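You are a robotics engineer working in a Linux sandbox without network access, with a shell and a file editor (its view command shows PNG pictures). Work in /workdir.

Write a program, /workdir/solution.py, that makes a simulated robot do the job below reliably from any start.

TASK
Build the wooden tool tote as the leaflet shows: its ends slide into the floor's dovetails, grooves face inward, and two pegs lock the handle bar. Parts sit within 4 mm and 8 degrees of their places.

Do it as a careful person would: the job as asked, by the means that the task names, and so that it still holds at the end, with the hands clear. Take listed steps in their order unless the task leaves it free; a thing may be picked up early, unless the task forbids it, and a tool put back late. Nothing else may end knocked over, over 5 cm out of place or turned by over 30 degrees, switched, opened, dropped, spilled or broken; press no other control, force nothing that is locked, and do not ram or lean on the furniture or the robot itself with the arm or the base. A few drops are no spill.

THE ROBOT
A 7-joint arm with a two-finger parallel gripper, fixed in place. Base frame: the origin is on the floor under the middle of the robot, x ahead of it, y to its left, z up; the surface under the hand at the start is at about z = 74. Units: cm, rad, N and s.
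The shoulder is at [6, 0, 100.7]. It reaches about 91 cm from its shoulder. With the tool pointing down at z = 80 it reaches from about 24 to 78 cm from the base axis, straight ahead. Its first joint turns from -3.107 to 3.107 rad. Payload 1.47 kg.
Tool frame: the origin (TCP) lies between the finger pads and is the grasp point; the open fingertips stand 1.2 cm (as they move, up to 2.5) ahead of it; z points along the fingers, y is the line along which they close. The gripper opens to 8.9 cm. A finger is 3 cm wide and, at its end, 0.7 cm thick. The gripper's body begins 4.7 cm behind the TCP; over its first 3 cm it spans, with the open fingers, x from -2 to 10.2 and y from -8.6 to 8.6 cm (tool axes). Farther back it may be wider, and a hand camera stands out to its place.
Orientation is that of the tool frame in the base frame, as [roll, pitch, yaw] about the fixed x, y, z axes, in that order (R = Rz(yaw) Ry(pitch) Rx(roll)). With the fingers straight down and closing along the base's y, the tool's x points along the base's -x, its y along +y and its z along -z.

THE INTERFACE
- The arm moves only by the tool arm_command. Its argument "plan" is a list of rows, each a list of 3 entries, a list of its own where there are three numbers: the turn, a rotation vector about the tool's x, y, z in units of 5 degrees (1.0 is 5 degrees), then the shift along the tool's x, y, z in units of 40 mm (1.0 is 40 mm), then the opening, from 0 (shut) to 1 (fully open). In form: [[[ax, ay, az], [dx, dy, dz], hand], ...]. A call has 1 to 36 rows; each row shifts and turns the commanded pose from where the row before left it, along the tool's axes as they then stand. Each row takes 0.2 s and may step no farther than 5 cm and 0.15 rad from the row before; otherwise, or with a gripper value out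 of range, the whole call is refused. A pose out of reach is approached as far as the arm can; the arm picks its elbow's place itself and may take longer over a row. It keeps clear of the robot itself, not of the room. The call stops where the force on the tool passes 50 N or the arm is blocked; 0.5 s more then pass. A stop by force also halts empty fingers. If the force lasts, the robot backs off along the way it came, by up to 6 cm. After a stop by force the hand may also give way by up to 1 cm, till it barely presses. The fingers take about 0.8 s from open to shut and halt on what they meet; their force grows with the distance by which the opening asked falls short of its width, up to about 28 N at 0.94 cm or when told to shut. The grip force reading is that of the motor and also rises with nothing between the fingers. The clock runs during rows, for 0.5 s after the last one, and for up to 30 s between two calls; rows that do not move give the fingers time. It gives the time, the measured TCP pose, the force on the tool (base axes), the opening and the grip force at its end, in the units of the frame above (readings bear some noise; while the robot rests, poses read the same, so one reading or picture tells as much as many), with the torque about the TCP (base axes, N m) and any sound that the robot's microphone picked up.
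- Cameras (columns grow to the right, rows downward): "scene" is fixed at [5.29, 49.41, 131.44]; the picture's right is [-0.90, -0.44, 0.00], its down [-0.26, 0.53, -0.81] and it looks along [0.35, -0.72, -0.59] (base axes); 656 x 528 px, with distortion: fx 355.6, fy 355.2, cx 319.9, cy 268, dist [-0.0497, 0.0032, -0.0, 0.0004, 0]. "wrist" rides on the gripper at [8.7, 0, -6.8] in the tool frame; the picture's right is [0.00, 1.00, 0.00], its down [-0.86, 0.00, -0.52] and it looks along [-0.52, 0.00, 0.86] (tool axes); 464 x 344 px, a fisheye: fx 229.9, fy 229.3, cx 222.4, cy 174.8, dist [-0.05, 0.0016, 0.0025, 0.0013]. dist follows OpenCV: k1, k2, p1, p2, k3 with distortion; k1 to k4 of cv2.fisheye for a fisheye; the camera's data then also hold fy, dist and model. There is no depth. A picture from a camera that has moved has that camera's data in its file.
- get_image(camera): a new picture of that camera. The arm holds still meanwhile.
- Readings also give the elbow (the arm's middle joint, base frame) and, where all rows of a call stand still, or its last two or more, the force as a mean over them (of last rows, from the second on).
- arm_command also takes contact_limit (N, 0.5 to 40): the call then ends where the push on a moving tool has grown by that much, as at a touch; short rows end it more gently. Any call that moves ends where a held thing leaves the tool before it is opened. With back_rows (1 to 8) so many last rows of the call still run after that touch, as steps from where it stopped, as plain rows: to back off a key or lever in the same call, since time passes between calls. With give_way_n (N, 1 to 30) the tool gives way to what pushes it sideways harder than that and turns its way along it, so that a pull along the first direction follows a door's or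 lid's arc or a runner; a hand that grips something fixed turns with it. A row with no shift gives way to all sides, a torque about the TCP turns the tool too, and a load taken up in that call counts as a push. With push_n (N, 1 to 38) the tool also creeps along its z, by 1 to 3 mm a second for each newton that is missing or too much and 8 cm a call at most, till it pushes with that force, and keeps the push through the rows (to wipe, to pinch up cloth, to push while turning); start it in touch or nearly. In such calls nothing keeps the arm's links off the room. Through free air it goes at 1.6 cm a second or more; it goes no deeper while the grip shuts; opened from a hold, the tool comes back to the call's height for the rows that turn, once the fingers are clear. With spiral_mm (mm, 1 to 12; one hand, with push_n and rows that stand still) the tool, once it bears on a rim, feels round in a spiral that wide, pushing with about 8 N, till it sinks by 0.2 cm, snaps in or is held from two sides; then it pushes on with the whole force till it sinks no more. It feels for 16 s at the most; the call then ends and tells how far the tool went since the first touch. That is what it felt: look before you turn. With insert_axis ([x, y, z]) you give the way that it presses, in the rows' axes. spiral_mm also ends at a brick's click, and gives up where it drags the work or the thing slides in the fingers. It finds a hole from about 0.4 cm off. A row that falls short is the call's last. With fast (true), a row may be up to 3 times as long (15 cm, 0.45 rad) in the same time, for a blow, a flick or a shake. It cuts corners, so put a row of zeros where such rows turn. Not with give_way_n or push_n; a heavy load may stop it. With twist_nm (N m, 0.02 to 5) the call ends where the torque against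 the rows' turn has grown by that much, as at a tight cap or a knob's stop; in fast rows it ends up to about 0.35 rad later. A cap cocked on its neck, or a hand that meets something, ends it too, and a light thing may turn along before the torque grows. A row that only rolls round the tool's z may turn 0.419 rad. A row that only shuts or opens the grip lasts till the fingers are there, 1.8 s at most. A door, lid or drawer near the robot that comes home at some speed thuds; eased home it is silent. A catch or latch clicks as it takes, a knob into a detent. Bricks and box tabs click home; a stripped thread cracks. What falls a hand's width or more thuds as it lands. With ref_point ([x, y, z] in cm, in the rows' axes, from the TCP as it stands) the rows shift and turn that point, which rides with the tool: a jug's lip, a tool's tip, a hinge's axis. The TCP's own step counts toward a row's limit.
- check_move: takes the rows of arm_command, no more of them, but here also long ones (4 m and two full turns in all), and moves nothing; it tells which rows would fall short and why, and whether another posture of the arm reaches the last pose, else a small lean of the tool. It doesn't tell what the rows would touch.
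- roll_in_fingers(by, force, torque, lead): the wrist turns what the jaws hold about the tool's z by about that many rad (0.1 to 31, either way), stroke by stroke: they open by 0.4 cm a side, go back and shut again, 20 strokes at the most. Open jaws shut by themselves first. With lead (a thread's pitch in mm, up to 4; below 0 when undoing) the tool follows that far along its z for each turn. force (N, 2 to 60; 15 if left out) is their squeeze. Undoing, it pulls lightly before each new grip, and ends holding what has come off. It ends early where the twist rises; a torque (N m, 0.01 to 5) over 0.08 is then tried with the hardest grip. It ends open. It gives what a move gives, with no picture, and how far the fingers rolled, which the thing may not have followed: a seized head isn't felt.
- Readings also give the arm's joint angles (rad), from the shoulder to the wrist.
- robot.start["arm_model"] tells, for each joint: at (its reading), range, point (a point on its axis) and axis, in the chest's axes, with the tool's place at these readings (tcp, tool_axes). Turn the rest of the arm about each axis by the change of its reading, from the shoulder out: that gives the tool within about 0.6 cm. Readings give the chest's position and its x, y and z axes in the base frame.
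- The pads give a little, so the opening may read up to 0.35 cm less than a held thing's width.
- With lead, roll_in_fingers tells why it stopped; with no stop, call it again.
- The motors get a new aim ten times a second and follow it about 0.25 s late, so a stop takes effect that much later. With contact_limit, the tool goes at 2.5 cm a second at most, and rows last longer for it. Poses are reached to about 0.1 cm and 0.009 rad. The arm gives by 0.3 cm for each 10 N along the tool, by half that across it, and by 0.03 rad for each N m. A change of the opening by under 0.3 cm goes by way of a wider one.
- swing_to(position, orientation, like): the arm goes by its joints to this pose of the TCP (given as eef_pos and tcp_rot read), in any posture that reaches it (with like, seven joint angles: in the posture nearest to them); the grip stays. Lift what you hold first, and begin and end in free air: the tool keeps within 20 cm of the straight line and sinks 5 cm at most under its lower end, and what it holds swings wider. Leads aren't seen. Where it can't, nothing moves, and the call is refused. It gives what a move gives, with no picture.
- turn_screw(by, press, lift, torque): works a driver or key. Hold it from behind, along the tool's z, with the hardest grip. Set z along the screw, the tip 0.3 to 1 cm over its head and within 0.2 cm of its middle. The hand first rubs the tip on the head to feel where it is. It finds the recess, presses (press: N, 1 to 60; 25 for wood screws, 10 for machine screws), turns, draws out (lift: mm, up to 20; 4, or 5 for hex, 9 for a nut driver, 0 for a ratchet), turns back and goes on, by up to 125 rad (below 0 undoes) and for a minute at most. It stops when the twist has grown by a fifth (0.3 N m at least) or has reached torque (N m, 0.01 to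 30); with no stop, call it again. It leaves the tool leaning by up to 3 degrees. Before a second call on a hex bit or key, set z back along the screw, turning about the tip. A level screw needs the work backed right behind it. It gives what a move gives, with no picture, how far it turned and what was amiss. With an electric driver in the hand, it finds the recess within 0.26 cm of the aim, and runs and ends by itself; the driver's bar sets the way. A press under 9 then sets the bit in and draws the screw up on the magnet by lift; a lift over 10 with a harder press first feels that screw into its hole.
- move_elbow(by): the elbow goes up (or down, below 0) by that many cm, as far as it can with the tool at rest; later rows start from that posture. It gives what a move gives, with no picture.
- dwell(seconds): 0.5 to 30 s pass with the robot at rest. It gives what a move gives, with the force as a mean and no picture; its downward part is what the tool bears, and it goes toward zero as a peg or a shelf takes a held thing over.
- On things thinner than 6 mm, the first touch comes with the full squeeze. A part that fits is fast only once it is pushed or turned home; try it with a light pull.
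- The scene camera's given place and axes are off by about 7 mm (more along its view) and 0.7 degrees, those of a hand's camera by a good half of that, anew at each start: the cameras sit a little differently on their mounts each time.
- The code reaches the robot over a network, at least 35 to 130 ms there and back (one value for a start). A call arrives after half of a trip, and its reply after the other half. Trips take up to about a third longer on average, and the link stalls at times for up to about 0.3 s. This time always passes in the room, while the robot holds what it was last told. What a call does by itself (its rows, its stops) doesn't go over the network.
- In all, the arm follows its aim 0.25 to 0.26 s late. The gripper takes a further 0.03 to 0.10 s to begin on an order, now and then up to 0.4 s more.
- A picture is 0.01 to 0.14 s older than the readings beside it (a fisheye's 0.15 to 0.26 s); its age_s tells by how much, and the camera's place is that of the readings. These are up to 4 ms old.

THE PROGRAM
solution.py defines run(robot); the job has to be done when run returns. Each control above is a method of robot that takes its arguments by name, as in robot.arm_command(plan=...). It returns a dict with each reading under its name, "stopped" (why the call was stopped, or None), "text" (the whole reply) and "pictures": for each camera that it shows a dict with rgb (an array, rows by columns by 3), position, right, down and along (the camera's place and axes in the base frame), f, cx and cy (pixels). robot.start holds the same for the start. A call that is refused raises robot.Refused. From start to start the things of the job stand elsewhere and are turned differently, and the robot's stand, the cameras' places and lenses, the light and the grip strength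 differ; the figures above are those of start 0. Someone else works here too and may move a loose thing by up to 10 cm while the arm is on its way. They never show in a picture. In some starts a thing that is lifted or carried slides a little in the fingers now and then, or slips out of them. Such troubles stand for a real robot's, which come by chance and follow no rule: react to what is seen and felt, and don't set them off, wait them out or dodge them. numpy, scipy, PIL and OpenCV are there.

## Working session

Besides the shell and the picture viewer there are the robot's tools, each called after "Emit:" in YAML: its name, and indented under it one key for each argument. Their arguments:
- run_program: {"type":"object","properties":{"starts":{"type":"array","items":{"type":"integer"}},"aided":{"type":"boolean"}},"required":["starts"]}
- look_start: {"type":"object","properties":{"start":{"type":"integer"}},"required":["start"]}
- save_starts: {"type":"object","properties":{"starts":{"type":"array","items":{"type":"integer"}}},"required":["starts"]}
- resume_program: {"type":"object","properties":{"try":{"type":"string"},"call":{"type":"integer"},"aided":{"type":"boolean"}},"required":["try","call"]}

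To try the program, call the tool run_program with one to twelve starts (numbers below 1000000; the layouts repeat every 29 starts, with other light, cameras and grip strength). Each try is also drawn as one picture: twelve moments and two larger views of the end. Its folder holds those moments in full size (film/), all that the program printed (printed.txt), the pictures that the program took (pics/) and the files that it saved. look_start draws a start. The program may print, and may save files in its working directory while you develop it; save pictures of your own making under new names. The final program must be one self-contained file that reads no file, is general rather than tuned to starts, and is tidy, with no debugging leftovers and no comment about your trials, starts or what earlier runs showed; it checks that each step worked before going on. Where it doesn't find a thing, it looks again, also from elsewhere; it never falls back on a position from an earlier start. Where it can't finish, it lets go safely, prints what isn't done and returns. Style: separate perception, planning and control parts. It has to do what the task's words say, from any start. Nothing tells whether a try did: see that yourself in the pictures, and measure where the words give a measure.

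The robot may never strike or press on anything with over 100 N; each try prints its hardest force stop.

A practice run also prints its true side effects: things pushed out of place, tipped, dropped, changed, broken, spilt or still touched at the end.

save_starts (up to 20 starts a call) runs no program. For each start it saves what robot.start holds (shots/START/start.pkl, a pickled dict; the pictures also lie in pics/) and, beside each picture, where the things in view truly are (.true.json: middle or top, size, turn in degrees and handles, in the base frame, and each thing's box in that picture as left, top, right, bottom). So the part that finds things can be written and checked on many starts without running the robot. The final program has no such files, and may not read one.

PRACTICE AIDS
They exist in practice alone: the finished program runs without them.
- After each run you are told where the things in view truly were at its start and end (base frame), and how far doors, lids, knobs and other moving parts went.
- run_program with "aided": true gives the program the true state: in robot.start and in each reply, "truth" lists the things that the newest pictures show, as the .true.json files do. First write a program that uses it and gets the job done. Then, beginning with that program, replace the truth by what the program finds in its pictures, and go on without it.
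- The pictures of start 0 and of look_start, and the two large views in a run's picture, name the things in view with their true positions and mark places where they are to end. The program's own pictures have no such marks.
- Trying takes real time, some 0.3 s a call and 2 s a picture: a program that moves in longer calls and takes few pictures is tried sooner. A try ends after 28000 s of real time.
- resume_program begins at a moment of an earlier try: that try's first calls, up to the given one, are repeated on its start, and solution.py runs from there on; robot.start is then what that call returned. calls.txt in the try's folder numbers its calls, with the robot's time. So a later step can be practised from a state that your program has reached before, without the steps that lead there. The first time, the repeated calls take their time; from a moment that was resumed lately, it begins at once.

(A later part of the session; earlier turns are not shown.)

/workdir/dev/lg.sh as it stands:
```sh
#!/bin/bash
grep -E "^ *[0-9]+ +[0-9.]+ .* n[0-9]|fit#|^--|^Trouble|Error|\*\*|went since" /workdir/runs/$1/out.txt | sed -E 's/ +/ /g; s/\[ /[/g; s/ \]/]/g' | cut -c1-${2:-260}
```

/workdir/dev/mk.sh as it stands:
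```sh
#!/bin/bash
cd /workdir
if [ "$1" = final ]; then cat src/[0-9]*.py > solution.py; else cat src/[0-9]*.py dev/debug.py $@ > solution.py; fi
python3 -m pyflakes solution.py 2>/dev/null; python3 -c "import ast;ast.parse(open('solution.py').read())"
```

```bash
cd /workdir; cat src/2_perception.py | head -c 29500
```

```text
# ======================================================================================
# Perception
# ======================================================================================

# How far a frame may be off, as three shifts and three turns in its own axes.
ANYHOW = (0.7, 0.7, 0.7, 0.1, 0.1, 0.1)
NUDGED = (0.3, 0.3, 0.03, 0.0005, 0.0005, 0.006)
SEATED = (0.15, 0.15, 0.02, 0.005, 0.01, 0.01)
TILTED = (0.1, 0.08, 0.02, 0.003, 0.05, 0.003)
IN_STOPS = (0.04, 0.04, 0.004, 0.0005, 0.0005, 0.002)
IN_PLAY = (0.06, 0.06, 0.02, 0.003, 0.003, 0.002)
HELD_FAST = (0.03, 0.03, 0.02, 0.002, 0.002, 0.002)
STEADY = (0.05, 0.05, 0.05, 0.001, 0.001, 0.001)
SLID = (0.2, 0.03, 0.6, 0.002, 0.06, 0.002)

# From where to look for a part that has slid between the pads.
SLIDES = [shift(z=z) @ turn("y", angle) for z in (0, 0.5, 1, 1.5, 2.2, 3) for angle in (-12, -8, -4, 0, 4, 8, 12)]

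LINE_WORTH = 3.0       # the points along one straight edge err together, so they count as this many at most


# The share of a body's edges that pictures confirm, and the amount confirmed less twice the amount denied.
Support = collections.namedtuple("Support", "share balance")


def resting(T):
    """How far a loose part at this pose on the board may be off. One that lies level only shifts and swivels."""
    upright = np.abs(T[2, :3]) > 0.9999
    if not upright.any():
        return 0.3, 0.3, 0.3, 0.02, 0.02, 0.02
    return (*np.where(upright, 0.004, 0.3), *np.where(upright, 0.02, 0.001))


def lengthwise(shape):
    """Offsets along a long part, most of whose edges match wherever it is taken to be along them."""
    return [shift(x) for x in np.linspace(-10.5, 10.5, 31) if shape.size[0] > 20]


def levelled(T, shape, axis):
    """The pose turned about the shape's middle till one of its axes is vertical."""
    up, middle = np.copysign(1, T[2, axis]) * T[:3, axis], shift(*apply(T, shape.middle))
    tilt = unit(np.cross(up, (0, 0, 1))) * np.arccos(min(up[2], 1))
    return middle @ from_vector(np.r_[0, 0, 0, tilt]) @ inverse(middle) @ T


def settled(T, shape):
    """The pose made level and set on the nearest level surface, if it nearly is so."""
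    if np.abs(T[2, :3]).max() < 0.985:
        return T
    T = levelled(T, shape, np.argmax(np.abs(T[2, :3])))
    rise = min(np.array(LEVELS) - apply(T, shape.corners)[:, 2].min(), key=abs)
    return shift(z=rise) @ T if abs(rise) < 0.3 else T


class Frame:
    """A pose given in a parent frame, and the shape that stands there, if any."""

    def __init__(self, T, parent=None, shape=None, name=""):
        self.T, self.parent, self.shape, self.name = T, parent, shape, name

    def chain(self):
        return (self.parent.chain() if self.parent else []) + [self]

    def world(self):
        return self.parent.world() @ self.T if self.parent else self.T

    def attach(self, parent):
        self.T, self.parent = inverse(parent.world()) @ self.world(), parent


class Camera(Frame):
    """A camera's frame, and by how many pixels its bright patches spread into dark ones."""
    spread = 0.0


def camera_pose(picture):
    U, _, V = np.linalg.svd(np.array([picture["right"], picture["down"], picture["along"]]).T)
    return pose(picture["position"], U @ V)


class View:
    """One picture, with the frame of its camera and the hand as it then stood."""

    def __init__(self, picture, camera, tool, opening):
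        self.camera, self.tool = camera, tool
        self.focal = np.array([picture["f"], picture["fy"]])
        self.centre = np.array([picture["cx"], picture["cy"]])
        self.dist = np.array(picture["dist"], float)
        self.fisheye = picture["model"] == "fisheye"
        self.hand = hand_shape(round(opening, 1), with_camera=not self.fisheye)
        self.rgb = picture["rgb"].astype(np.float32)
        self.tone = 16 * np.sqrt(self.rgb + 4)
        self.size = np.array(self.rgb.shape[1::-1])
        self.woodness = self._woodness()

    def _woodness(self):
        """From 0 for grey, blue or green to 1 for the colours of wood."""
        red, green, blue = cv2.split(np.log(cv2.GaussianBlur(self.rgb, (0, 0), 0.8) + 6))
        warm, rosy = red - blue, red - green
        grey = (np.abs(warm) < 0.3) & (green > 3.6) & (green < 5.4)
        warm, rosy = warm - np.median(warm[grey]), rosy - np.median(rosy[grey])
        return np.clip((warm - 0.12) / 0.15, 0, 1) * np.clip(rosy / 0.06, 0, 1)

    def pixels(self, q):
        """Projects points given in the camera's frame."""
        k, r = self.dist, np.hypot(q[..., 0], q[..., 1]) + 1e-9
        if self.fisheye:
            t = np.minimum(np.arctan2(r, q[..., 2]), 1.5)
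            bent = t * np.polyval([k[3], k[2], k[1], k[0], 1], t * t)
            return q[..., :2] * (bent / r)[..., None] * self.focal + self.centre
        z = np.maximum(q[..., 2], 0.5 * r)
        x, y = q[..., 0] / z, q[..., 1] / z
        r2 = x * x + y * y
        gain = np.polyval([k[4], k[1], k[0], 1], r2)
        return np.stack([x * gain + 2 * k[2] * x * y + k[3] * (r2 + 2 * x * x),
                         y * gain + 2 * k[3] * x * y + k[2] * (r2 + 2 * y * y)], -1) * self.focal + self.centre

    def project(self, points):
        return self.pixels(apply(inverse(self.camera.world()), points))

    def covers(self, uv):
        inside = np.all((uv > 4) & (uv < self.size - 5), axis=-1)
        return inside & (np.linalg.norm(uv - self.centre, axis=-1) < 0.95 * self.focal[0]) if self.fisheye else inside

    def sample(self, image, uv):
        """The image at pixel positions, given as an array of rows, columns and 2."""
        return cv2.remap(image, uv.astype(np.float32), None, cv2.INTER_CUBIC, borderMode=cv2.BORDER_REPLICATE)

    def nearest(self, image, uv):
        at = np.clip(np.rint(uv).astype(int), 0, self.size - 1)
        return image[at[..., 1], at[..., 0]]


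class Edges:
    """The edge points of one body that a view should show, and where it does show them."""

    def __init__(self, view, body, index):
        self.view, self.body = view, body
        self.points, self.lines = body.shape.points[index], body.shape.lines[index]
        T = body.world()
        self.uv = view.project(apply(T, self.points))
        step = view.project(apply(T, self.points + body.shape.steps[index])) - self.uv
        self.along = unit(step)
        self.normal = self.along[:, ::-1] * (1, -1)
        self.weight = np.minimum(np.linalg.norm(step, axis=1) / 5, 1)
        self.seen = self.uv
        self.found = np.zeros(len(index), bool)

    def search(self, reach):
        """Finds the strongest step in colour across each edge, within so many pixels."""
        s = np.arange(-reach - 1, reach + 1.01, 0.5)
        line = self.uv[:, None] + s[:, None] * self.normal[:, None]
        profile = sum(self.view.sample(self.view.tone, line + o * self.along[:, None]) for o in (-1.3, 0, 1.3)) / 3
        change = profile[:, 2:] - profile[:, :-2]
        grey = change.mean(2, keepdims=True)
        g = np.linalg.norm(grey + 2 * (change - grey), axis=2)
        peaks = g[:, 1:-1] * (g[:, 1:-1] >= np.maximum(g[:, 2:], g[:, :-2]))
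        i = (np.sqrt(peaks) * np.exp(-0.5 * (s[2:-2] / reach) ** 2)).argmax(1)
        rows = np.arange(len(g))
        a, b, c = g[rows, i], g[rows, i + 1], g[rows, i + 2]
        offset = s[i + 2] + np.clip(0.25 * (a - c) / np.minimum(a - 2 * b + c, -1e-6), -0.5, 0.5)
        light = (profile ** 2).mean(2)
        after, before = light[rows, np.minimum(i + 6, len(s) - 1)], light[rows, np.maximum(i - 2, 0)]
        self.contrast = (after - before) / (after + before)
        self.seen = self.uv + (offset + self.view.camera.spread * self.contrast)[:, None] * self.normal
        self.found = peaks[rows, i] > 5
        self.strength = np.minimum(peaks[rows, i] / 15, 1)

    def misses(self):
        return ((self.view.project(apply(self.body.world(), self.points)) - self.seen) * self.normal).sum(1)

    def slopes(self, frame):
        """How the misses change with a small motion of the frame, in its own axes."""
        sign = (frame in self.body.chain()) - (frame in self.view.camera.chain())
        if not sign:
            return None
        F = frame.world()
        p = apply(self.body.world(), self.points)
        ahead = self.view.project(p[None] + 1e-3 * F[:3, :3].T[:, None]) - self.view.project(p)
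        g = 1e3 * (ahead * self.normal).sum(2).T
        return sign * np.c_[g, np.cross(apply(inverse(F), p), g)]


class World:
    """What is known of the board, the parts and the cameras, and the means to match it with pictures."""

    def __init__(self):
        self.kit = Frame(shift(z=TABLE_Z + BOARD_THICKNESS))
        self.tool = Frame(pose())
        self.grip = Frame(pose(), self.tool, name="grip")
        self.wrist_camera = Camera(CAMERA_MOUNT, self.tool)
        self.scene_camera = None
        self.board = Frame(pose(), self.kit, BOARD, "board")
        self.fittings = Frame(pose(), self.kit, FITTINGS, "fittings")
        self.floor = Frame(pose(), self.kit, FLOOR, "floor")
        self.parts = {name: Frame(T, self.kit, shape, name) for name, (shape, T) in RACKS.items()}
        self.missing = set()

    def bodies(self):
        return [b for b in (self.board, self.fittings, self.floor, *self.parts.values()) if b not in self.missing]

    def place_of(self, frame):
        """A frame's pose on the board."""
        return inverse(self.kit.T) @ frame.world()

    def room(self, without, leeway=0.0):
        """The free space that is left by all known bodies but one and by the leaflet, set back by the leeway."""
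        solids = [(body.shape, self.place_of(body)) for body in self.bodies() if body is not without]
        return Room(-BOARD_THICKNESS, solids + [(LEAFLET_SPACE, shift(y=leeway))])

    def view(self, picture, tool, opening):
        if picture["model"] != "fisheye":
            self.scene_camera = self.scene_camera or Camera(camera_pose(picture))
            return View(picture, self.scene_camera, tool, opening)
        finer_axes = camera_pose(picture)[:3, :3] @ CAMERA_MOUNT[:3, :3].T
        return View(picture, self.wrist_camera, pose(tool[:3, 3], finer_axes), opening)

    def in_sight(self, view, points, blockers):
        """Which points, given in the base frame, the view shows."""
        self.tool.T = view.tool
        eye = view.camera.world()[:3, 3]
        index = np.flatnonzero(view.covers(view.project(points)))
        for solid, T, grow in [(view.hand, view.tool, 0.12)] + [(b.shape, b.world(), -0.015) for b in blockers]:
            back = inverse(T)
            index = index[~solid.hides(apply(back, points[index]), apply(back, eye), grow)]
        return index

    def edges(self, view, bodies, reach):
        """Looks for the bodies' edges near where they should be."""
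        self.tool.T = view.tool
        result = []
        for body in bodies:
            index = self.in_sight(view, apply(body.world(), body.shape.points), self.bodies())
            if len(index):
                result.append(Edges(view, body, index))
                result[-1].search(reach)
        if result and reach <= 3:
            self._mute_crowded(result)
        return result

    @staticmethod
    def _mute_crowded(edges):
        """Edges that run side by side within a few pixels blur into one."""
        uv, normal = np.vstack([e.uv for e in edges]), np.vstack([e.normal for e in edges])
        i, j = cKDTree(uv).query_pairs(4.0, output_type="ndarray").T
        apart = np.abs(((uv[i] - uv[j]) * normal[i]).sum(1))
        close = (apart > 0.4) & (apart < 2.5) & (np.abs((normal[i] * normal[j]).sum(1)) > 0.9)
        scale = np.ones(len(uv))
        scale[np.r_[i[close], j[close]]] = 0.1
        for e, part in zip(edges, np.split(scale, np.cumsum([len(e.uv) for e in edges])[:-1])):
            e.weight = e.weight * part

    def fit(self, views, free, bodies=None, reaches=(6, 3, 2), expected=None):
        """Moves the free frames till the bodies' edges lie on those in the views.

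        free gives each frame's uncertainty about its expected pose: three shifts and three turns in
        its own axes. Returns the support that the views give to each body.
        """
        frames = list(free)
        prior = [(expected or {}).get(f, f.T) for f in frames]
        stiffness = 1 / np.concatenate([free[f] for f in frames]) ** 2
        for reach in reaches:
            matches = [e for view in views for e in self.edges(view, bodies or self.bodies(), reach)]
            rows = [self._equations(e, frames) for e in matches]
            if not rows:
                break
            J, miss, weight = (np.concatenate(column) for column in zip(*rows))
            away = np.concatenate([to_vector(inverse(T) @ f.T) for T, f in zip(prior, frames)])
            step = np.zeros(len(away))
            for softness in np.geomspace(reach / 2, reach / 5, 8):
                w = weight / (1 + ((miss + J @ step) / softness) ** 2) / 0.6 ** 2
                step = -np.linalg.solve((J.T * w) @ J + np.diag(stiffness), (J.T * w) @ miss + stiffness * away)
            for f, change in zip(frames, step.reshape(-1, 6)):
                f.T = f.T @ from_vector(change)
        return self._support(matches)

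    def refit(self, views, frame, part, uncertainty, offsets, gain=0.0):
        """Matches a part's edges anew from several offsets of a frame, in case they have caught on the wrong ones.

        The best match is kept if it raises the share of confirmed edges by the gain. Returns the part's support.
        """
        start = frame.T
        old = self._support([e for view in views for e in self.edges(view, [part], 2)])[part]
        matches = []
        for offset in offsets:
            frame.T = start @ offset
            matches.append((self.fit(views, {frame: uncertainty}, [part], (8, 4, 2, 2))[part], frame.T))
        new, T = max(matches, key=lambda match: match[0].balance - 3 * gap(start, match[1]), default=(old, start))
        support, frame.T = (new, T) if new.balance > old.balance + 6 and new.share > old.share + gain else (old, start)
        return support

    def _equations(self, edges, frames):
        self.tool.T = edges.view.tool
        slopes = [edges.slopes(f) for f in frames]
        J = np.hstack([np.zeros((len(edges.uv), 6)) if s is None else s for s in slopes])
        weight = edges.weight * edges.found * edges.strength
        shared_error = np.bincount(edges.lines, weight)[edges.lines] / LINE_WORTH
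        return J, edges.misses(), weight / (1 + shared_error)

    def _support(self, matches):
        totals = {}
        for e in matches:
            self.tool.T = e.view.tool
            good = e.found & (np.abs(e.misses()) < 1.0)
            totals[e.body] = totals.get(e.body, 0) + np.array([e.weight @ good, e.weight.sum()])
        support = {body: Support(good / (total + 2), good - 2 * (total - good)) for body, (good, total) in totals.items()}
        return collections.defaultdict(lambda: Support(0.0, 0.0), support)

    def learn_spread(self, views):
        """Measures how far the camera of these views puts edges to their dark side."""
        matches = [e for view in views for e in self.edges(view, self.bodies(), 2)]
        shifted = total = 0.0
        for e in matches:
            self.tool.T = e.view.tool
            miss = e.misses()
            weight = e.weight * e.found * (np.abs(miss) < 1.2) * e.contrast
            shifted, total = shifted + weight @ miss, total + weight @ e.contrast
        views[0].camera.spread += shifted / (total + 5)

    def guess_kit(self, views):
        """The board's pose that best explains where the views show wood, and how well it does."""
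        heights, z = np.arange(0.6, 14, 1.8), self.kit.T[2, 3]

        def lattice(reach):
            axis = np.arange(-reach, reach + 1.0)
            return np.stack(np.meshgrid(heights, axis, axis, indexing="ij")[::-1], -1)

        cells = lattice(42)
        wooden = [b for b in self.bodies() if b is not self.board and b.shape is not BAR]
        distance = np.min([b.shape.distance(apply(inverse(b.T), cells)) for b in wooden], axis=0)
        wood = distance < 0.3
        bare = (distance > 1.5) & (BOARD.distance(cells) < 1)
        pattern = (wood / wood.sum() - bare / bare.sum()).astype(np.float32)

        room, evidence = lattice(120) + (0, 0, z), 0
        for view in views:
            self.tool.T = view.tool
            uv = view.project(room)
            evidence = evidence + (view.nearest(view.woodness, uv) - 0.3) * view.covers(uv) / len(views)
        evidence = evidence.astype(np.float32)

        def best_at(angle):
            M = cv2.getRotationMatrix2D((42, 42), -float(angle), 1)
            score = sum(cv2.matchTemplate(e, cv2.warpAffine(p, M, p.shape), cv2.TM_CCORR)
                        for e, p in zip(evidence, pattern))
            y, x = np.unravel_index(score.argmax(), score.shape)
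            return score[y, x], x - 78.0, y - 78.0, angle

        rough = max(best_at(angle) for angle in range(0, 360, 5))[3]
        score, x, y, angle = max(best_at(angle) for angle in rough + np.arange(-4, 4.1, 0.5))
        return score, shift(x, y, z) @ turn("z", angle)


class Clues:
    """What a view shows that no known body explains, mapped onto the board's plane as seen from the camera."""
    CORNER, PIXEL, SIZE, BINS = np.array([-56.0, -34.0]), 0.2, np.array([560, 340]), 8

    def __init__(self, world, view):
        plane = np.moveaxis(np.indices(self.SIZE), 0, -1) * self.PIXEL + self.CORNER
        plane = np.dstack([plane, np.zeros(self.SIZE)])
        rays = apply(world.kit.T, plane.reshape(-1, 3))

        def mask(index):
            return ndimage.binary_erosion(np.isin(np.arange(len(rays)), index).reshape(self.SIZE))

        in_view = mask(world.in_sight(view, rays, []))
        bare = mask(world.in_sight(view, rays, [body for body in world.bodies() if body is not world.board]))
        self.eye = world.place_of(view.camera)[:3, 3]
        uv = view.project(rays).reshape(*self.SIZE, 2)
        wood = 2 * view.nearest(view.woodness, uv) - 1
        self.wood = bare * np.where(BOARD.distance(plane) < 2, wood, np.minimum(wood, 0))

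        tone = view.sample(view.tone, uv)
        du, dv = (cv2.Sobel(tone, cv2.CV_32F, *order) / 4 for order in ((0, 1), (1, 0)))
        strength = np.minimum(np.sqrt((du ** 2 + dv ** 2).sum(2)) / 40, 1)
        direction = np.arctan2(2 * (du * dv).sum(2), (du ** 2 - dv ** 2).sum(2)) / 2 + np.pi / 2
        known = np.zeros((self.BINS, *self.SIZE), bool)
        for body in world.bodies():
            index = world.in_sight(view, apply(body.world(), body.shape.points), world.bodies())
            T, points, steps = world.place_of(body), body.shape.points[index], body.shape.steps[index]
            known[self._edge_cells(apply(T, points), apply(T, points + steps))] = True
        known = ndimage.maximum_filter(known, (3, 4, 4), mode="wrap")
        self.edges = np.array([strength * np.maximum(np.cos(2 * (direction - k * np.pi / self.BINS)), 0) ** 3
                               for k in range(self.BINS)]) * ~known
        self.edges = (ndimage.gaussian_filter(self.edges, (0, 0.8, 0.8)) - 0.15) * in_view * ~known

    def _spots(self, points):
        rays = points - self.eye
        return (self.eye[:2] + rays[..., :2] * self.eye[2] / np.maximum(-rays[..., 2:], 1) - self.CORNER) / self.PIXEL

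    def _cells(self, spots):
        return tuple(np.moveaxis(np.clip((spots + 0.5).astype(int), 0, self.SIZE - 1), -1, 0))

    def _edge_cells(self, points, next_points):
        spots = self._spots(points)
        step = self._spots(next_points) - spots
        bins = np.rint(np.arctan2(step[..., 1], step[..., 0]) * self.BINS / np.pi).astype(int) % self.BINS
        return (bins, *self._cells(spots))

    def wood_at(self, points):
        """1 where the view shows new wood, -1 where it shows none, 0 where it cannot tell."""
        return self.wood[self._cells(self._spots(points))]

    def scores(self, T, shape, surface):
        """How much of the new wood and the new edges a shape would account for at each of the poses."""
        eye = np.einsum("nji,nj->ni", T[:, :3, :3], self.eye - T[:, :3, 3])
        points, normals = surface
        area = np.maximum((unit(eye[:, None] - points) * normals).sum(-1), 0) / np.linalg.norm(normals, axis=1).sum()
        some = slice(None, None, max(1, len(shape.points) // 90))
        ends = shape.points[some], shape.points[some] + shape.steps[some]
        facing = np.einsum("npd,pfd->npf", eye[:, None] - ends[0], shape.faces[some]).max(-1) > 0
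        edges = self.edges[self._edge_cells(apply(T, ends[0]), apply(T, ends[1]))]
        return (self.wood_at(apply(T, points)) * area).sum(1) + (edges * facing).mean(1)


class Search:
    """Finds a missing part however it lies, given views and some poses that it had lately."""

    def __init__(self, world, part, views, trail):
        self.world, self.part, self.views, self.trail = world, part, views, np.array(trail)
        self.room = world.room(part)
        self.random = np.random.default_rng(len(views))
        self.surface = part.shape.surface(100)
        self.hull = np.vstack([self.surface[0], part.shape.corners[::3]])
        self.clues = [Clues(world, view) for view in views if view.fisheye]

    def _scores(self, T):
        afloat_or_sunk = np.maximum(np.abs(self.room.clearance(T, self.hull, order=0)) - 0.3, 0)
        return np.mean([c.scores(T, self.part.shape, self.surface) for c in self.clues], axis=0) - 0.04 * afloat_or_sunk

    def _guesses(self, count):
        """Resting poses at new wood or near the trail, turned as on the trail or with some face about level."""
        random, shape = self.random, self.part.shape
        cells = np.mgrid[-40:40:0.7, -19:17:0.7, 0.3:12:0.7].reshape(3, -1).T
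        odds = np.maximum(sum(c.wood_at(cells) for c in self.clues) - 1, 1e-6) ** 2
        at_wood = cells[random.choice(len(cells), count, p=odds / odds.sum())]
        trail = self.trail[random.integers(len(self.trail), size=count)]
        near_trail = apply(trail, [shape.middle])[:, 0] + random.normal(size=(count, 3)) * random.choice((1, 4), (count, 1))
        level = (Rotation.from_rotvec(np.outer(random.uniform(0, 2 * np.pi, count), (0, 0, 1)))
                 * Rotation.create_group("O")[random.integers(24, size=count)])
        kept, from_wood = random.random((2, count, 1)) < np.array([0.3, 0.5])[:, None, None]
        rotations = Rotation.from_quat(np.where(kept, Rotation.from_matrix(trail[:, :3, :3]).as_quat(), level.as_quat()))
        rotations = Rotation.from_rotvec(random.normal(size=(count, 3)) * random.choice((0.01, 0.1, 0.5), (count, 1))) * rotations
        anchors = np.where(from_wood, self.hull[random.integers(len(self.hull), size=count)], shape.middle)
        return self.room.lowered(poses(np.where(from_wood, at_wood, near_trail) - rotations.apply(anchors), rotations), self.hull)

    def _climb(self, T, tries=30):
        """Improves each pose by ever smaller random steps; returns them with the best first."""
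        shape, count = self.part.shape, len(T) * tries
        for size in np.geomspace(1, 0.06, 22):
            steps = self.random.normal(size=(count, 6)) * size * (self.random.random((count, 6)) < 0.5)
            steps[::tries] = 0
            moves = poses(steps[:, :3], Rotation.from_rotvec(steps[:, 3:] * 2.5 / shape.size.max()))
            trials = np.repeat(T, tries, axis=0) @ shift(*shape.middle) @ moves @ shift(*-shape.middle)
            scores = self._scores(trials).reshape(len(T), tries)
            T = trials[np.arange(len(T)) * tries + scores.argmax(1)]
        return T[np.argsort(-scores.max(1))]

    def _candidates(self):
        shape, guesses = self.part.shape, self._guesses(40000)
        scores = np.concatenate([self._scores(batch) for batch in np.split(guesses, 40)])
        flips = [pose()] + [shape.turned(axis, 180) for axis in "xyz"]
        found = []
        for T in self._climb(guesses[np.argsort(-scores)[:60]]):
            if len(found) < 20 and all(gap(T, other) > 1.5 for other in found):
                found += [T @ flip for flip in flips]
        return found + [T @ shape.turned("x", 90) for T in found[::4] if shape is BAR]

    def _tried(self, T, uncertainty):
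        """Matches edges from a pose; returns whether the part then rests on something, its support and its pose."""
        part = self.part
        part.T = T
        support = self.world.fit(self.views, {part: uncertainty}, [part], (7, 4, 3, 2))[part]
        return abs(self.room.clearance(part.T, part.shape.skin)) < 0.35, support.balance, support.share, part.T

    def run(self, likely):
        """Tries the best candidates and the likely poses; keeps the best and tells whether it convinces."""
        world, part = self.world, self.part
        part.parent = world.kit
        world.missing.discard(part)
        part.T = max((self._tried(T, ANYHOW) for T in self._candidates() + likely), key=lambda result: result[:2])[-1]
        world.refit(self.views, part, part, ANYHOW, lengthwise(part.shape))
        best = self._tried(part.T, ANYHOW)
        level = settled(best[-1], part.shape)
        level = self._tried(level, resting(level))
        rests, balance, share, part.T = level if level[0] and level[1] > best[1] - 4 else best
        if not (rests and share > 0.7 and balance > 8):
            world.missing.add(part)
        return part not in world.missing
```

```bash
cd /workdir; cat src/2_perception.py | tail -c +29501; cat dev/t_routes.py; cat dev/t_mock.py; ls runs
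```

```text
import os; os.environ['OMP_NUM_THREADS']=os.environ['OPENBLAS_NUM_THREADS']='1'
from fall import *
import multiprocessing as mp
def one(layout):
    R,B=builder(); w=B.world; w.kit.T=truth_kit(layout); B.arm.aim=B.arm.tool=R.T=w.kit.T@downward(0,0,22); w.scene_camera=Camera(pose())
    B.press_peg=lambda p:0.0; out=[]; route=Planner.route; t=time.time()
    def r(s,a,b,load):
        way=route(s,a,b,load)
        if B.held:
            pts=[]
            for T in [a]+way:
                P=T@inverse(B.grip()); q=tuple(np.round([*apply(P,B.held.shape.middle)[:2],apply(P,B.held.shape.corners)[:,2].min()]).astype(int).tolist())
                if not pts or q!=pts[-1]: pts.append(q)
            out.append('%-14s %s'%(B.held.name,' '.join('%d,%d,%d'%q for q in pts)))
        return way
    Planner.route=r; buf=io.StringIO()
    with contextlib.redirect_stdout(buf):
        try:
            for n in SEATS: B.install(w.parts[n])
        except Trouble as e: print('Trouble',e)
    Planner.route=route
    return layout,out,[l for l in buf.getvalue().split('\n') if 'Trouble' in l or 'stow' in l],R.t,time.time()-t
if __name__=='__main__':
    ls=eval(sys.argv[1]); seen=collections.defaultdict(list)
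    with mp.Pool(2) as pool:
        for l,out,tr,t,cpu in pool.imap(one,ls):
            if tr: print(l,tr)
            for o in out: seen[o].append(l)
    for o in sorted(seen,key=lambda o:(list(SEATS).index(o[:14].strip()),-len(seen[o]))): print(o,' |',len(seen[o]))
    print(t,cpu)
from lib import *
import sys
d=pickle.load(open('/workdir/shots/5/start.pkl','rb'))
class Mock:
    Refused=KeyError
    def __init__(s): s.start=d; s.T=tool_of(d); s.w=8.9; s.t=0; s.n=0; s.width=1; s.hook=lambda s,kw:None
    def r(s,stop=None): s.n+=1; return dict(eef_pos=s.T[:3,3],tcp_rot=Rotation.from_matrix(s.T[:3,:3]).as_euler('xyz'),width=s.w,stopped=stop,text='every row is in reach',pictures={'wrist':d['pictures']['wrist'],'scene':d['pictures']['scene']})
    def arm_command(s,plan,**kw):
        assert 1<=len(plan)<=36
        stop=s.hook(s,kw)
        if stop=='stop': return s.r('touch')
        for a,b,h in plan:
            assert np.linalg.norm(a)*np.radians(5)<=.15 and np.linalg.norm(b)*4<=5
            s.T=s.T@from_vector(np.r_[np.array(b)*4,np.array(a)*np.radians(5)]); s.w=h*8.92 if h>0 else s.width; s.t+=.2
        s.t+=.5; return s.r()
    def check_move(s,plan): assert len(plan)<=36; return s.r()
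    def dwell(s,seconds): s.t+=seconds; return s.r()
    def get_image(s,camera): s.t+=.2; return s.r()
    def swing_to(s,position,orientation,like): s.T=pose(position,Rotation.from_euler('xyz',orientation).as_matrix()); return s.r()
def builder():
    R=Mock(); B=Builder(R)
    World.fit=lambda self,*a,**k: collections.defaultdict(lambda:Support(.9,50))
    World.refit=lambda *a,**k: Support(.9,50)
    World.learn_spread=lambda *a:None; World.guess_kit=lambda s,v:(.8,truth_kit(5))
    g=B.arm.grip
    def grip(w): R.width=w; return g(w)
    B.arm.grip=grip
    ch=B.choose
    def choose(planner,joints,exact_only,entered=False):
        t=time.time(); m=ch(planner,joints,exact_only,entered)
        def dd(T): c = planner.coordinates(T); return '(%.1f %.1f %.1f f%.0f t%.0f,%.0f)' % (*c[:3], *np.degrees(c[3:]))
        print('%.0f'%R.t,planner.part.name,'exact' if exact_only else 'stow','entered' if entered else '', m and 'w%.1f %s -> %s' % (m.width, dd(planner.place @ m.naming @ m.grip), dd(m.joint.goal @ m.grip)),'%.1fs'%(time.time()-t)); return m
    B.choose=choose
    return R,B
if __name__=='__main__':
    R,B=builder(); B.build(); print(R.t,R.n)
002_start1
004_start0
005_start0
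006_start0
007_start0
008_start0
009_start0
010_start0
011_start0
012_start1
012_start2
012_start4
013_start0
013_start3
013_start5
014_start6
014_start7
015_start6
016_start8
016_start9
017_start8
017_start9
018_start12
018_start16
018_start2
018_start4
019_start16
019_start19
019_start20
019_start4
020_start10
020_start11
020_start13
```

```bash
cd /workdir; dev/mk.sh; cd dev; time python3 t_routes.py '[0,4,5,10]'
```

```text
first end      -20,-7,5 8,-7,5 8,-7,4 12,-11,4  | 4
second end     -27,-7,5 -16,-7,5 -16,-7,4 -11,-11,4  | 4
first side     27,-6,4 27,-6,7 27,9,7 6,10,8 6,10,12 0,6,12  | 1
first side     27,-6,5 27,-6,8 27,10,8 6,9,8 6,9,12 0,6,12  | 1
first side     27,-6,4 27,-6,7 27,10,7 6,9,8 6,9,12 0,6,12  | 1
first side     27,-6,4 27,-6,7 27,10,7 6,10,8 6,10,12 0,6,12  | 1
second side    27,-12,4 6,-10,4 6,-10,12 0,-6,12  | 4
first divider  -23,9,4 -23,9,12 -23,10,12 -8,10,12 -8,10,10 6,0,10  | 1
first divider  -22,8,4 -22,8,12 -22,10,12 -8,10,12 -8,10,10 5,0,10  | 1
first divider  -23,8,4 -22,8,12 -22,10,12 -8,10,12 -8,10,10 6,0,10  | 1
first divider  -22,9,4 -22,9,12 -22,10,12 -8,10,12 -8,10,10 5,0,10  | 1
second divider -30,9,4 -30,9,6 -30,7,6 -16,7,6 -16,7,18 0,0,18 0,0,10  | 1
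second divider -30,9,4 -24,8,4 -24,8,18 0,0,18 0,0,10  | 1
second divider -30,8,4 -30,8,5 -30,7,5 -16,7,5 -16,7,18 0,0,18 0,0,10  | 1
second divider -30,9,4 -30,9,5 -30,7,5 -16,7,5 -16,7,18 0,0,18 0,0,10  | 1
third divider  -34,-7,4 -34,-7,5 -34,-4,5 -16,-4,5 -16,-4,18 -6,0,18 -6,0,10  | 2
third divider  -34,-7,4 -34,-7,5 -34,-4,5 -16,-4,5 -16,-4,18 -5,0,18 -5,0,10  | 1
third divider  -33,-7,4 -33,-7,6 -33,-4,6 -16,-4,6 -16,-4,18 -5,0,18 -5,0,10  | 1
handle bar     0,12,3 29,11,3 29,11,12 29,0,12  | 2
handle bar     0,12,4 29,12,4 29,12,12 29,0,12  | 1
handle bar     0,12,4 0,12,12 29,7,12 29,0,12  | 1
first peg      25,6,5 16,7,5 16,7,16 14,0,16  | 4
second peg     31,6,5 31,10,5 -16,10,5 -16,10,16 -14,0,16  | 2
second peg     31,6,5 31,-10,5 -16,-10,5 -16,-10,16 -14,0,16  | 1
second peg     31,6,5 31,10,5 -8,10,5 -8,10,17 -14,0,17 -14,0,16  | 1
452.2999999999852 11.269601583480835
real	0m22.850s
user	0m43.092s
sys	0m0.291s
```

Emit:
run_program:
  starts: [10,14,15]

```text
start 10: the program ran to its end; ended at 1946 s after 763 calls; force stops 0; side effects: none; picture: runs/021_start10/film.png
truly, at the start (base frame, cm): tote end middle [23.0, 51.3, 82.4], turned -45.0 degrees; tote side middle [52.3, 14.1, 78.8], turned -45.0 degrees; oak peg middle [64.0, 28.6, 78.1], turned -45.0 degrees; tote end middle [18.2, 56.1, 82.4], turned 135.0 degrees; tote side middle [56.7, 18.5, 78.8], turned 135.0 degrees; oak peg middle [68.2, 24.4, 78.1], turned -45.0 degrees; tote divider middle [13.4, 60.8, 78.0], turned -45.0 degrees; tote divider middle [32.2, 64.0, 78.0], turned -45.0 degrees; tote divider middle [26.9, 69.3, 78.0], turned -45.0 degrees; oak handle bar middle [50.4, 50.4, 77.4], turned -45.0 degrees; tote floor middle [42.1, 42.1,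 76.1], turned -45.0 degrees; tote board middle [42.1, 42.1, 75.8], turned -45.0 degrees
truly, at the end (base frame, cm): tote end middle [50.1, 33.8, 83.4], turned -45.0 degrees; tote side middle [37.9, 38.1, 79.1], turned -45.0 degrees; oak peg middle [64.0, 28.6, 78.1], turned -45.0 degrees; tote end middle [33.8, 50.2, 83.4], turned 135.0 degrees; tote side middle [45.9, 46.1, 79.1], turned 135.0 degrees; oak peg middle [68.3, 24.4, 78.1], turned -45.0 degrees; tote divider middle [38.0, 45.9, 79.8], turned -45.0 degrees; tote divider middle [45.7, 38.1, 79.8], turned -45.0 degrees; tote divider middle [41.9, 42.0, 79.8], turned -45.0 degrees; oak handle bar middle [80.2, 23.6, 76.1], turned -49.0 degrees; tote floor middle [42.1, 42.1, 76.1], turned -45.0 degrees; tote board middle [42.1, 42.1, 75.8], turned -45.0 degrees
Trouble with the second end: it does not go in.
** search#40 second end True mid [-19.926  -7.343   7.25 ] up [0. 0. 1.] head 180 s0.94 b212  8s
Trouble with the handle bar: it does not go into the window.
** search#127 handle bar True mid [ 0.307 11.907  2.11 ] up [ 0.016 -0.217  0.976] head -180 s0.96 b286  12s
** search#134 handle bar True mid [ 0.215 11.908  2.111] up [-0.001  0.184  0.983] head 0 s0.97 b263  12s
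** search#141 handle bar True mid [ 0.181 12.016  1.987] up [0.008 0.976 0.216] head 180 s0.97 b254  12s
** search#148 handle bar True mid [ 0.236 12.045  2.099] up [ 0.005  0.216 -0.976] head 179 s0.97 b272  12s
** search#155 handle bar True mid [ 0.265 12.131  2.072] up [-0.004  0.196  0.981] head -1 s0.96 b252  12s
** search#162 handle bar True mid [ 0.248 12.108  2.156] up [-0.001  0.201 -0.98 ] head 179 s0.95 b221  12s
** search#169 handle bar True mid [ 0.283 12.156  2.055] up [ 0.011  0.193 -0.981] head 179 s0.97 b267  12s
** search#176 handle bar True mid [ 0.283 12.203  2.099] up [ 0.003  0.193 -0.981] head 178 s0.97 b268  12s
Trouble with the handle bar: it slipped in the fingers.
** search#182 handle bar True mid [40.144 13.94   0.579] up [-0.064 -0.01  -0.998] head -3 s0.87 b108  8s
** search#188 handle bar False mid [39.975 13.967  0.58 ] up [-0.051 -0.999  0.012] head -4 s0.70 b22  10s
** search#193 handle bar True mid [40.085 13.886  0.843] up [-0.076 -0.997  0.004] head -4 s0.97 b263  19s
Giving up: the handle bar is not in its place.
Not done: handle bar, first peg, second peg.

start 14: the program ran to its end; ended at 675 s after 264 calls; force stops 0; side effects: none; picture: runs/021_start14/film.png
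truly, at the start (base frame, cm): tote end middle [15.9, 51.3, 82.4], turned -45.0 degrees; tote side middle [45.3, 14.1, 78.8], turned -45.0 degrees; oak peg middle [56.9, 28.6, 78.1], turned -45.0 degrees; tote end middle [11.1, 56.1, 82.4], turned 135.0 degrees; tote side middle [49.6, 18.5, 78.8], turned 135.0 degrees; oak peg middle [61.2, 24.4, 78.1], turned -45.0 degrees; tote divider middle [6.4, 60.8, 78.0], turned -45.0 degrees; tote divider middle [25.1, 64.0, 78.0], turned -45.0 degrees; tote divider middle [19.8, 69.3, 78.0], turned -45.0 degrees; oak handle bar middle [43.3, 50.4, 77.4], turned -45.0 degrees; tote floor middle [35.0, 42.1, 76.1], turned -45.0 degrees; tote board middle [35.0, 42.1, 75.8], turned -45.0 degrees
truly, at the end (base frame, cm): tote end middle [43.1, 33.9, 83.4], turned -45.0 degrees; tote side middle [30.9, 38.1, 79.1], turned -45.0 degrees; oak peg middle [44.1, 33.1, 88.2], turned -45.0 degrees; tote end middle [26.9, 50.3, 83.4], turned 135.0 degrees; tote side middle [39.0, 46.2, 79.1], turned 135.0 degrees; oak peg middle [26.0, 51.3, 88.2], turned -44.0 degrees; tote divider middle [31.1, 46.0, 79.8], turned -45.0 degrees; tote divider middle [38.9, 38.3, 79.8], turned -45.0 degrees; tote divider middle [35.0, 42.1, 79.8], turned -45.0 degrees; oak handle bar middle [35.0, 42.2, 87.9], turned -45.0 degrees; tote floor middle [35.0, 42.1, 76.1], turned -45.0 degrees; tote board middle [35.0, 42.1, 75.8], turned -45.0 degrees; tote leaflet middle [58.5, 62.1, 87.3], turned -52.0 degrees
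The tote is built.

start 15: the program ran to its end; ended at 701 s after 260 calls; force stops 0; side effects: none; picture: runs/021_start15/film.png
truly, at the start (base frame, cm): tote end middle [42.5, 35.0, 82.4], turned -90.0 degrees; tote side middle [37.0, -12.0, 78.8], turned -90.0 degrees; oak peg middle [55.5, -10.0, 78.1], turned -90.0 degrees; tote end middle [42.5, 41.8, 82.4], turned 90.0 degrees; tote side middle [43.2, -12.0, 78.8], turned 90.0 degrees; oak peg middle [55.5, -16.0, 78.1], turned -90.0 degrees; tote divider middle [42.5, 48.5, 78.0], turned -90.0 degrees; tote divider middle [58.0, 37.5, 78.0], turned -90.0 degrees; tote divider middle [58.0, 45.0, 78.0], turned -90.0 degrees; oak handle bar middle [61.3, 15.0, 77.4], turned -90.0 degrees; tote floor middle [49.5, 15.0, 76.1], turned -90.0 degrees; tote board middle [49.5, 15.0, 75.8], turned -90.0 degrees; tote leaflet middle [80.1, 13.4, 87.3], turned -88.0 degrees
truly, at the end (base frame, cm): tote end middle [49.6, 3.5, 83.4], turned -90.0 degrees; tote side middle [43.8, 15.1, 79.1], turned -90.0 degrees; oak peg middle [49.7, 2.2, 88.2], turned -89.0 degrees; tote end middle [49.5, 26.6, 83.4], turned 90.0 degrees; tote side middle [55.2, 15.1, 79.1], turned 90.0 degrees; oak peg middle [49.3, 27.9, 88.2], turned -90.0 degrees; tote divider middle [49.5, 20.7, 79.8], turned -90.0 degrees; tote divider middle [49.5, 9.6, 79.8], turned -90.0 degrees; tote divider middle [49.5, 15.1, 79.8], turned -90.0 degrees; oak handle bar middle [49.5, 15.1, 87.9], turned -89.0 degrees; tote floor middle [49.6, 15.0, 76.1], turned -90.0 degrees; tote board middle [49.5, 15.0, 75.8], turned -90.0 degrees; tote leaflet middle [80.1, 13.4, 87.3], turned -88.0 degrees
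Trouble with the second side: it slipped in the fingers.
Trouble with the second side: the arm was stopped (stopped in row 1: the held thing left the tool; the commanded pose is now the m
** search#61 second side True mid [ 26.219 -12.801   3.595] up [ 0.002 -0.09   0.996] head -0 s0.93 b193  9s
The tote is built.
```

View /workdir/runs/021_start10/film.png

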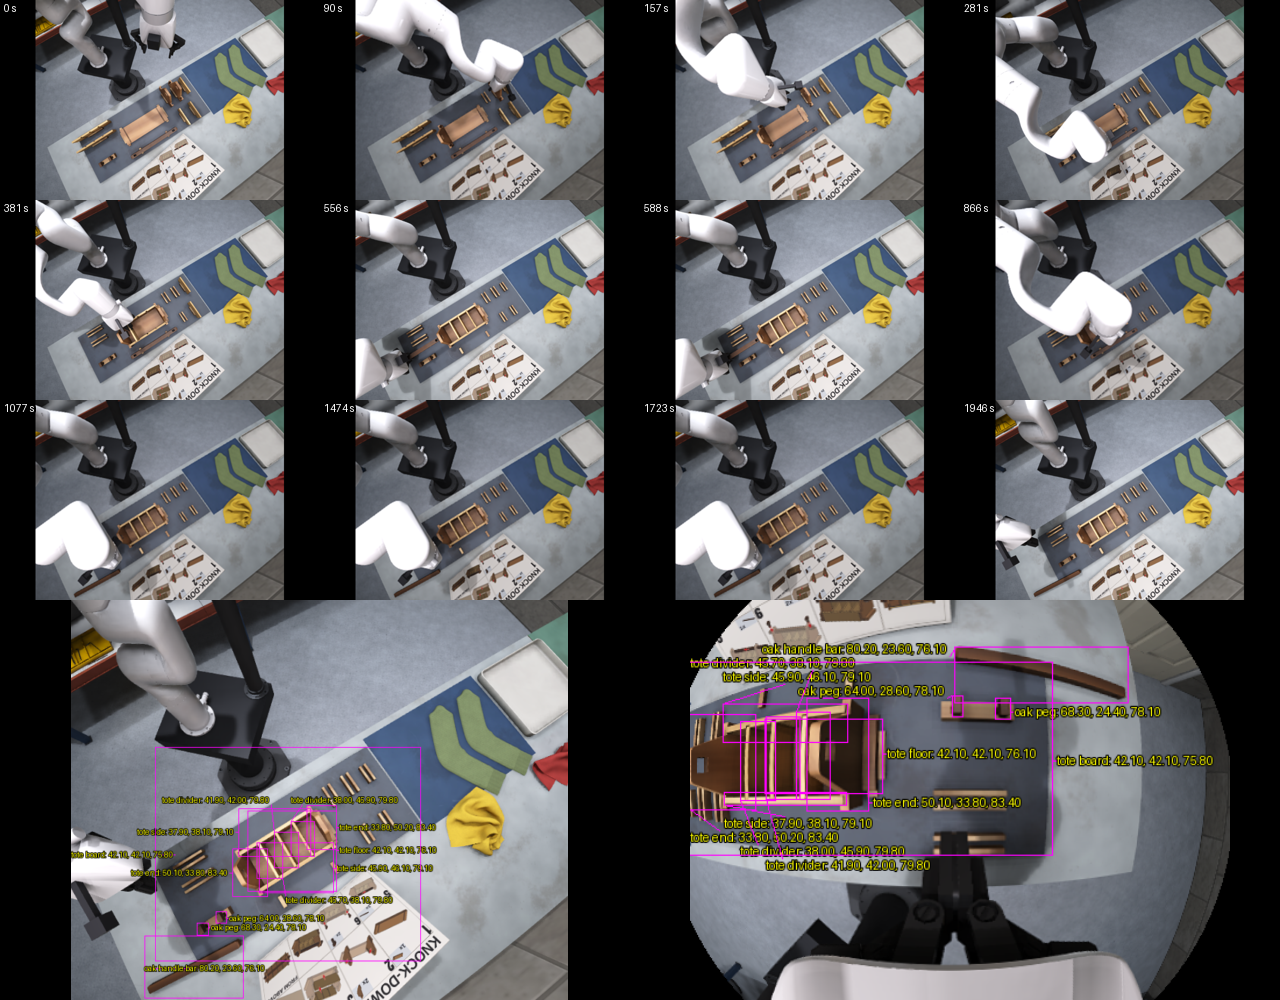

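```bash
cd /workdir; dev/lg.sh 021_start10 230 | sed -n '/choose second end/,/choose first side/p' | cut -c1-230 | head -90
```

```text
** choose second end exact w1.2 (-26.7 -7.0 11.6 f90 t0,-0) -> (-11.5 -0.0 12.6 f90 t0,0) checks 1 0.3s
 38 85.8 hover<approach n16 at [-26.75 -6.9 18.6] e[0.00 0.09 -0.01 | 2 -1 1] F [0.3 0.6 0.7] M [0.04 -0.02 0.02] w 2.44 
 fit#32 inspect kit[0.01 0.01 0.01 | -0 0 1] second end [0.04 0.01 0.00 | 0 0 4] s0.93 b63 floor s0.98 fit s0.96
 40 90.3 pick<advance n19 at [-26.78 -7. 11.73] e[-0.01 -0.01 0.12 | 0 -1 -3] F [-0.2 0.8 0.7] M [0.01 0.01 -0.] w 2.44 co=5 
 41 91.5 set_opening<grip n1 at [-26.78 -7. 11.73] e[-0.01 -0.01 0.12 | 2 -1 -3] F [-0.4 -0.1 0.9] M [-0.01 0.01 0.] w 1.21 
 42 94.8 carry<advance n13 at [-26.81 -7.06 16.99] e[-0.04 -0.07 0.13 | 2 1 -3] F [-0.4 -0.4 -1.5] M [-0.04 0. 0.03] w 1.21 co=8 
 43 103.2 carry<advance n23 at [-11.53 -10.81 15.91] e[-0.02 -0.10 0.05 | 0 -1 1] F [-0.3 -0.6 -0.5] M [-0.01 0.01 0.01] w 1.21 co=4 
 44 106.1 carry<advance n12 at [-11.53 -10.68 14.27] e[-0.02 0.03 0.16 | -2 -1 1] F [0.2 -0.8 -1.] M [0. 0.06 0.01] w 1.21 co=4 
 fit#35 check_hold kit[0.05 0.01 -0.01 | 0 -0 -1] grip[0.00 -0.01 0.12 | 0 -2 -0] second end [-0.05 -10.72 1.65 | -1 -1 2] s0.82 b51 floor s0.96 fit s0.97
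 ** refit second end [-0.01 0.01 0.84 | 1 0 -0] s0.97 b96 1.2s
 47 109.7 fit_end<join n7 at [-11.51 -10.76 13.6] e[0.00 -0.04 0.05 | -1 0 2] F [-0.1 -0.6 -1.6] M [0. -0.01 -0.] w 1.21 co=4 
 48 116.7 slide<fit_end n36 at [-11.54 -4.74 13.51] e[-0.02 -1.74 -0.04 | -3 3 2] F [0.7 -0.3 -1.4] M [-0. 0. -0.01] w 1.21 co=5 stopped in row 32: TOUCH 
 49 118.1 feel_to<slide n4 at [-11.51 -5.14 13.52] e[0.01 -0.05 -0.08 | 11 1 1] F [-0.1 3.3 -3.7] M [0.36 0.05 0.08] w 1.21 co=10 
 50 119.5 slide<fit_end n19 at [-11.57 -4.77 13.55] e[-0.06 -4.40 0.00 | -7 2 0] F [-0.2 -1.5 -2.8] M [-0.04 0.04 0.02] w 1.21 co=7 stopped in row 4: TOUCH 
 51 120.9 feel_to<slide n4 at [-11.52 -5.04 13.52] e[-0.01 0.13 0.02 | 4 3 1] F [-0.5 2.2 -1.] M [0.16 0.05 -0.02] w 1.21 co=10 
 52 122.2 slide<fit_end n19 at [-11.57 -4.79 13.55] e[-0.06 -4.41 0.00 | -6 3 2] F [0.8 -2.4 -0.1] M [0.07 0.01 -0.03] w 1.21 co=9 stopped in row 4: TOUCH 
 53 123.8 feel_to<slide n5 at [-11.47 -5.06 13.54] e[0.04 0.11 -0.06 | 2 3 1] F [0.8 2.8 -4.8] M [0.35 0.04 0.02] w 1.21 co=10 
 54 125.4 slide<fit_end n19 at [-11.61 -4.57 13.69] e[-0.09 -4.19 0.14 | -11 2 2] F [0.4 -1.8 -0.2] M [0.05 -0.01 -0.07] w 1.21 co=11 stopped in row 5: TOUCH 
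 55 126.9 feel_to<slide n5 at [-11.5 -4.9 13.52] e[0.01 0.11 0.02 | 4 -2 2] F [-0.3 0.7 -0.5] M [0.23 0.02 0.03] w 1.21 co=10 
 56 132.3 join<advance n24 at [-11.53 -10.62 14.97] e[-0.03 0.07 0.02 | -6 -2 -0] F [1. -1.3 -1.3] M [-0.01 -0.01 0.] w 1.21 co=12 
Trouble with the second end: it does not go in.
 57 134.0 carry<put_away n5 at [-11.55 -10.73 16.69] e[-0.05 -0.04 -0.01 | -6 -4 2] F [-0.4 1. -1.4] M [-0.02 -0.01 0.03] w 1.21 co=8 
 58 139.7 carry<put_away n15 at [-20.12 -6.95 17.49] e[-0.13 0.03 -0.12 | -6 -2 0] F [-0. 0.3 -1.2] M [0.01 0.04 0.01] w 1.21 co=4 
 59 142.5 carry<put_away n11 at [-20.11 -6.94 15.93] e[-0.12 0.05 0.07 | -6 -4 0] F [1.1 -0.1 -1.7] M [-0.01 0.01 0.02] w 1.21 co=4 
 60 146.6 slide<put_away n24 at [-19.98 -7.05 14.05] e[0.02 -0.06 1.39 | -6 -4 0] F [0.4 -1.1 0.2] M [0.06 -0.03 -0.01] w 1.21 co=4.0 stopped in row 18: TOUCH 
 61 148.0 feel_to<slide n4 at [-20.04 -7. 14.35] e[-0.05 -0.01 -0.05 | -6 -4 0] F [-0.4 -0.1 -1.2] M [0.01 0.02 -0.02] w 1.21 co=10 
 62 150.3 slide<put_away n9 at [-19.96 -6.97 12.67] e[0.03 0.01 0.01 | -6 -2 0] F [-0.5 0.2 -0.9] M [0.02 -0.02 -0.01] w 1.21 co=6.0 
 63 152.7 let_go<put_away n8 at [-20.02 -7. 18.68] e[-0.01 -0.01 0.02 | -6 -2 0] F [-0.2 0.4 -0.1] M [0.01 0. -0.] w 2.59 
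 65 156.6 hover<look_from n16 at [-8.88 -8.95 23.1] e[0.08 0.07 0.10 | 0 5 -6] F [-0.3 0.3 -0.1] M [-0.01 -0.02 0.01] w 2.59 
 68 159.5 hover<look_from n11 at [-20.01 -14.17 22.88] e[-0.05 -0.14 -0.12 | -0 -1 1] F [0.4 0.6 -0.9] M [-0.01 -0. 0.02] w 2.59 
 71 162.3 hover<look_from n11 at [-30.9 -8.99 23.02] e[0.06 0.04 0.02 | -1 0 3] F [0.7 -0.1 -0.4] M [0.01 0.03 0.01] w 2.59 
 fit#39 take_stock kit[-0.03 -0.01 -0.01 | 0 -0 0] floor s0.96 fit s0.85
** search#40 second end True mid [-19.926 -7.343 7.25] up [0. 0. 1.] head 180 s0.94 b212 8s
** choose second end exact w1.2 (-19.9 -7.3 11.6 f90 t0,0) -> (-11.5 -0.0 12.6 f90 t-0,-0) checks 1 0.3s
 74 175.7 hover<approach n16 at [-19.91 -7.33 18.58] e[0.02 0.01 -0.03 | 0 2 -4] F [0.4 -1. 0.1] M [0.01 -0.01 -0.] w 2.59 
 fit#42 inspect kit[-0.01 -0.01 -0.00 | -0 0 -1] second end [6.88 -0.32 0.00 | -0 0 2] s0.90 b56 floor s0.97 fit s0.95
 76 180.3 pick<advance n19 at [-19.93 -7.42 11.5] e[-0.03 -0.08 -0.12 | 0 2 3] F [0.4 0. -0.6] M [-0.04 -0.01 -0.01] w 2.59 co=5 
 77 181.4 set_opening<grip n1 at [-19.88 -7.32 11.49] e[0.03 0.02 -0.13 | 0 2 1] F [0. 0.4 0.8] M [0.01 0.04 -0.03] w 1.20 
 78 184.7 carry<advance n13 at [-19.94 -7.35 16.57] e[-0.04 -0.01 -0.05 | 0 2 3] F [-0.1 -0.1 -0.9] M [0.05 0.01 -0.03] w 1.20 co=8 
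 79 190.4 carry<advance n15 at [-11.62 -10.76 15.53] e[-0.12 -0.07 -0.09 | -3 -7 6] F [0.1 -0.1 -1.8] M [-0.01 -0.03 0.] w 1.20 co=4 
 80 193.3 carry<advance n12 at [-11.52 -10.62 13.94] e[-0.02 0.07 0.07 | -2 -5 6] F [0.4 -0.4 -1.3] M [-0.01 0.01 0.] w 1.20 co=4 
 fit#45 check_hold kit[-0.01 0.01 0.02 | 0 0 0] grip[-0.02 -0.01 -0.12 | 1 -0 -1] second end [0.02 -10.66 1.54 | -3 -4 5] s0.97 b94 floor s0.97 fit s0.97
 83 197.2 fit_end<join n9 at [-11.48 -10.69 12.48] e[0.01 -0.04 0.02 | -0 4 -3] F [0.6 0.7 -1.6] M [0.01 0.01 -0.01] w 1.20 co=4 
 84 205.0 slide<fit_end n36 at [-11.49 -2.99 12.4] e[-0.00 0.03 -0.06 | 2 2 -3] F [-0.4 0.4 0.1] M [0.01 -0.02 -0.02] w 1.20 co=5 
 85 207.9 slide<fit_end n12 at [-11.47 -0.36 12.47] e[0.02 0.05 0.01 | -0 4 -3] F [-0.7 -0.7 -1.] M [-0.01 -0. 0.02] w 1.20 co=5 
 fit#47 fit_end kit[0.01 -0.02 0.01 | -0 -0 -0] grip[-0.01 -0.01 -0.11 | 2 -1 -1] second end [-0.01 -0.38 0.06 | -0 3 -3] s0.97 b90 floor s0.97 fit s0.97
 87 210.5 feel_to<ease_home n9 at [-11.5 -0.07 12.4] e[0.01 -0.11 -0.08 | -1 3 -2] F [-0.1 0.1 -1.6] M [-0.02 -0.02 0.] w 1.20 co=8 
 88 211.7 ease_home<fit_end n3 at [-11.51 0.08 12.44] e[-0.00 -0.08 -0.04 | -1 4 -2] F [0.2 -0.4 -0.5] M [-0.01 0.02 0.01] w 1.20 co=6 
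 89 214.3 let_go<join n9 at [-11.59 0.03 19.37] e[-0.10 -0.13 -0.11 | 8 -1 -2] F [0.1 -0.1 -0.6] M [0.04 -0.01 0.02] w 2.58 
 fit#50 inspect kit[0.02 -0.02 -0.01 | 0 -0 0] second end [-0.03 0.04 -0.00 | -0 3 -2] s0.93 b67 floor s0.89 fit s0.95
** choose first side exact w1.0 (29.1 -6.3 6.7 f0 t-0,0) -> (2.0 5.7 7.1 f0 t0,-0) checks 1 0.7s
```

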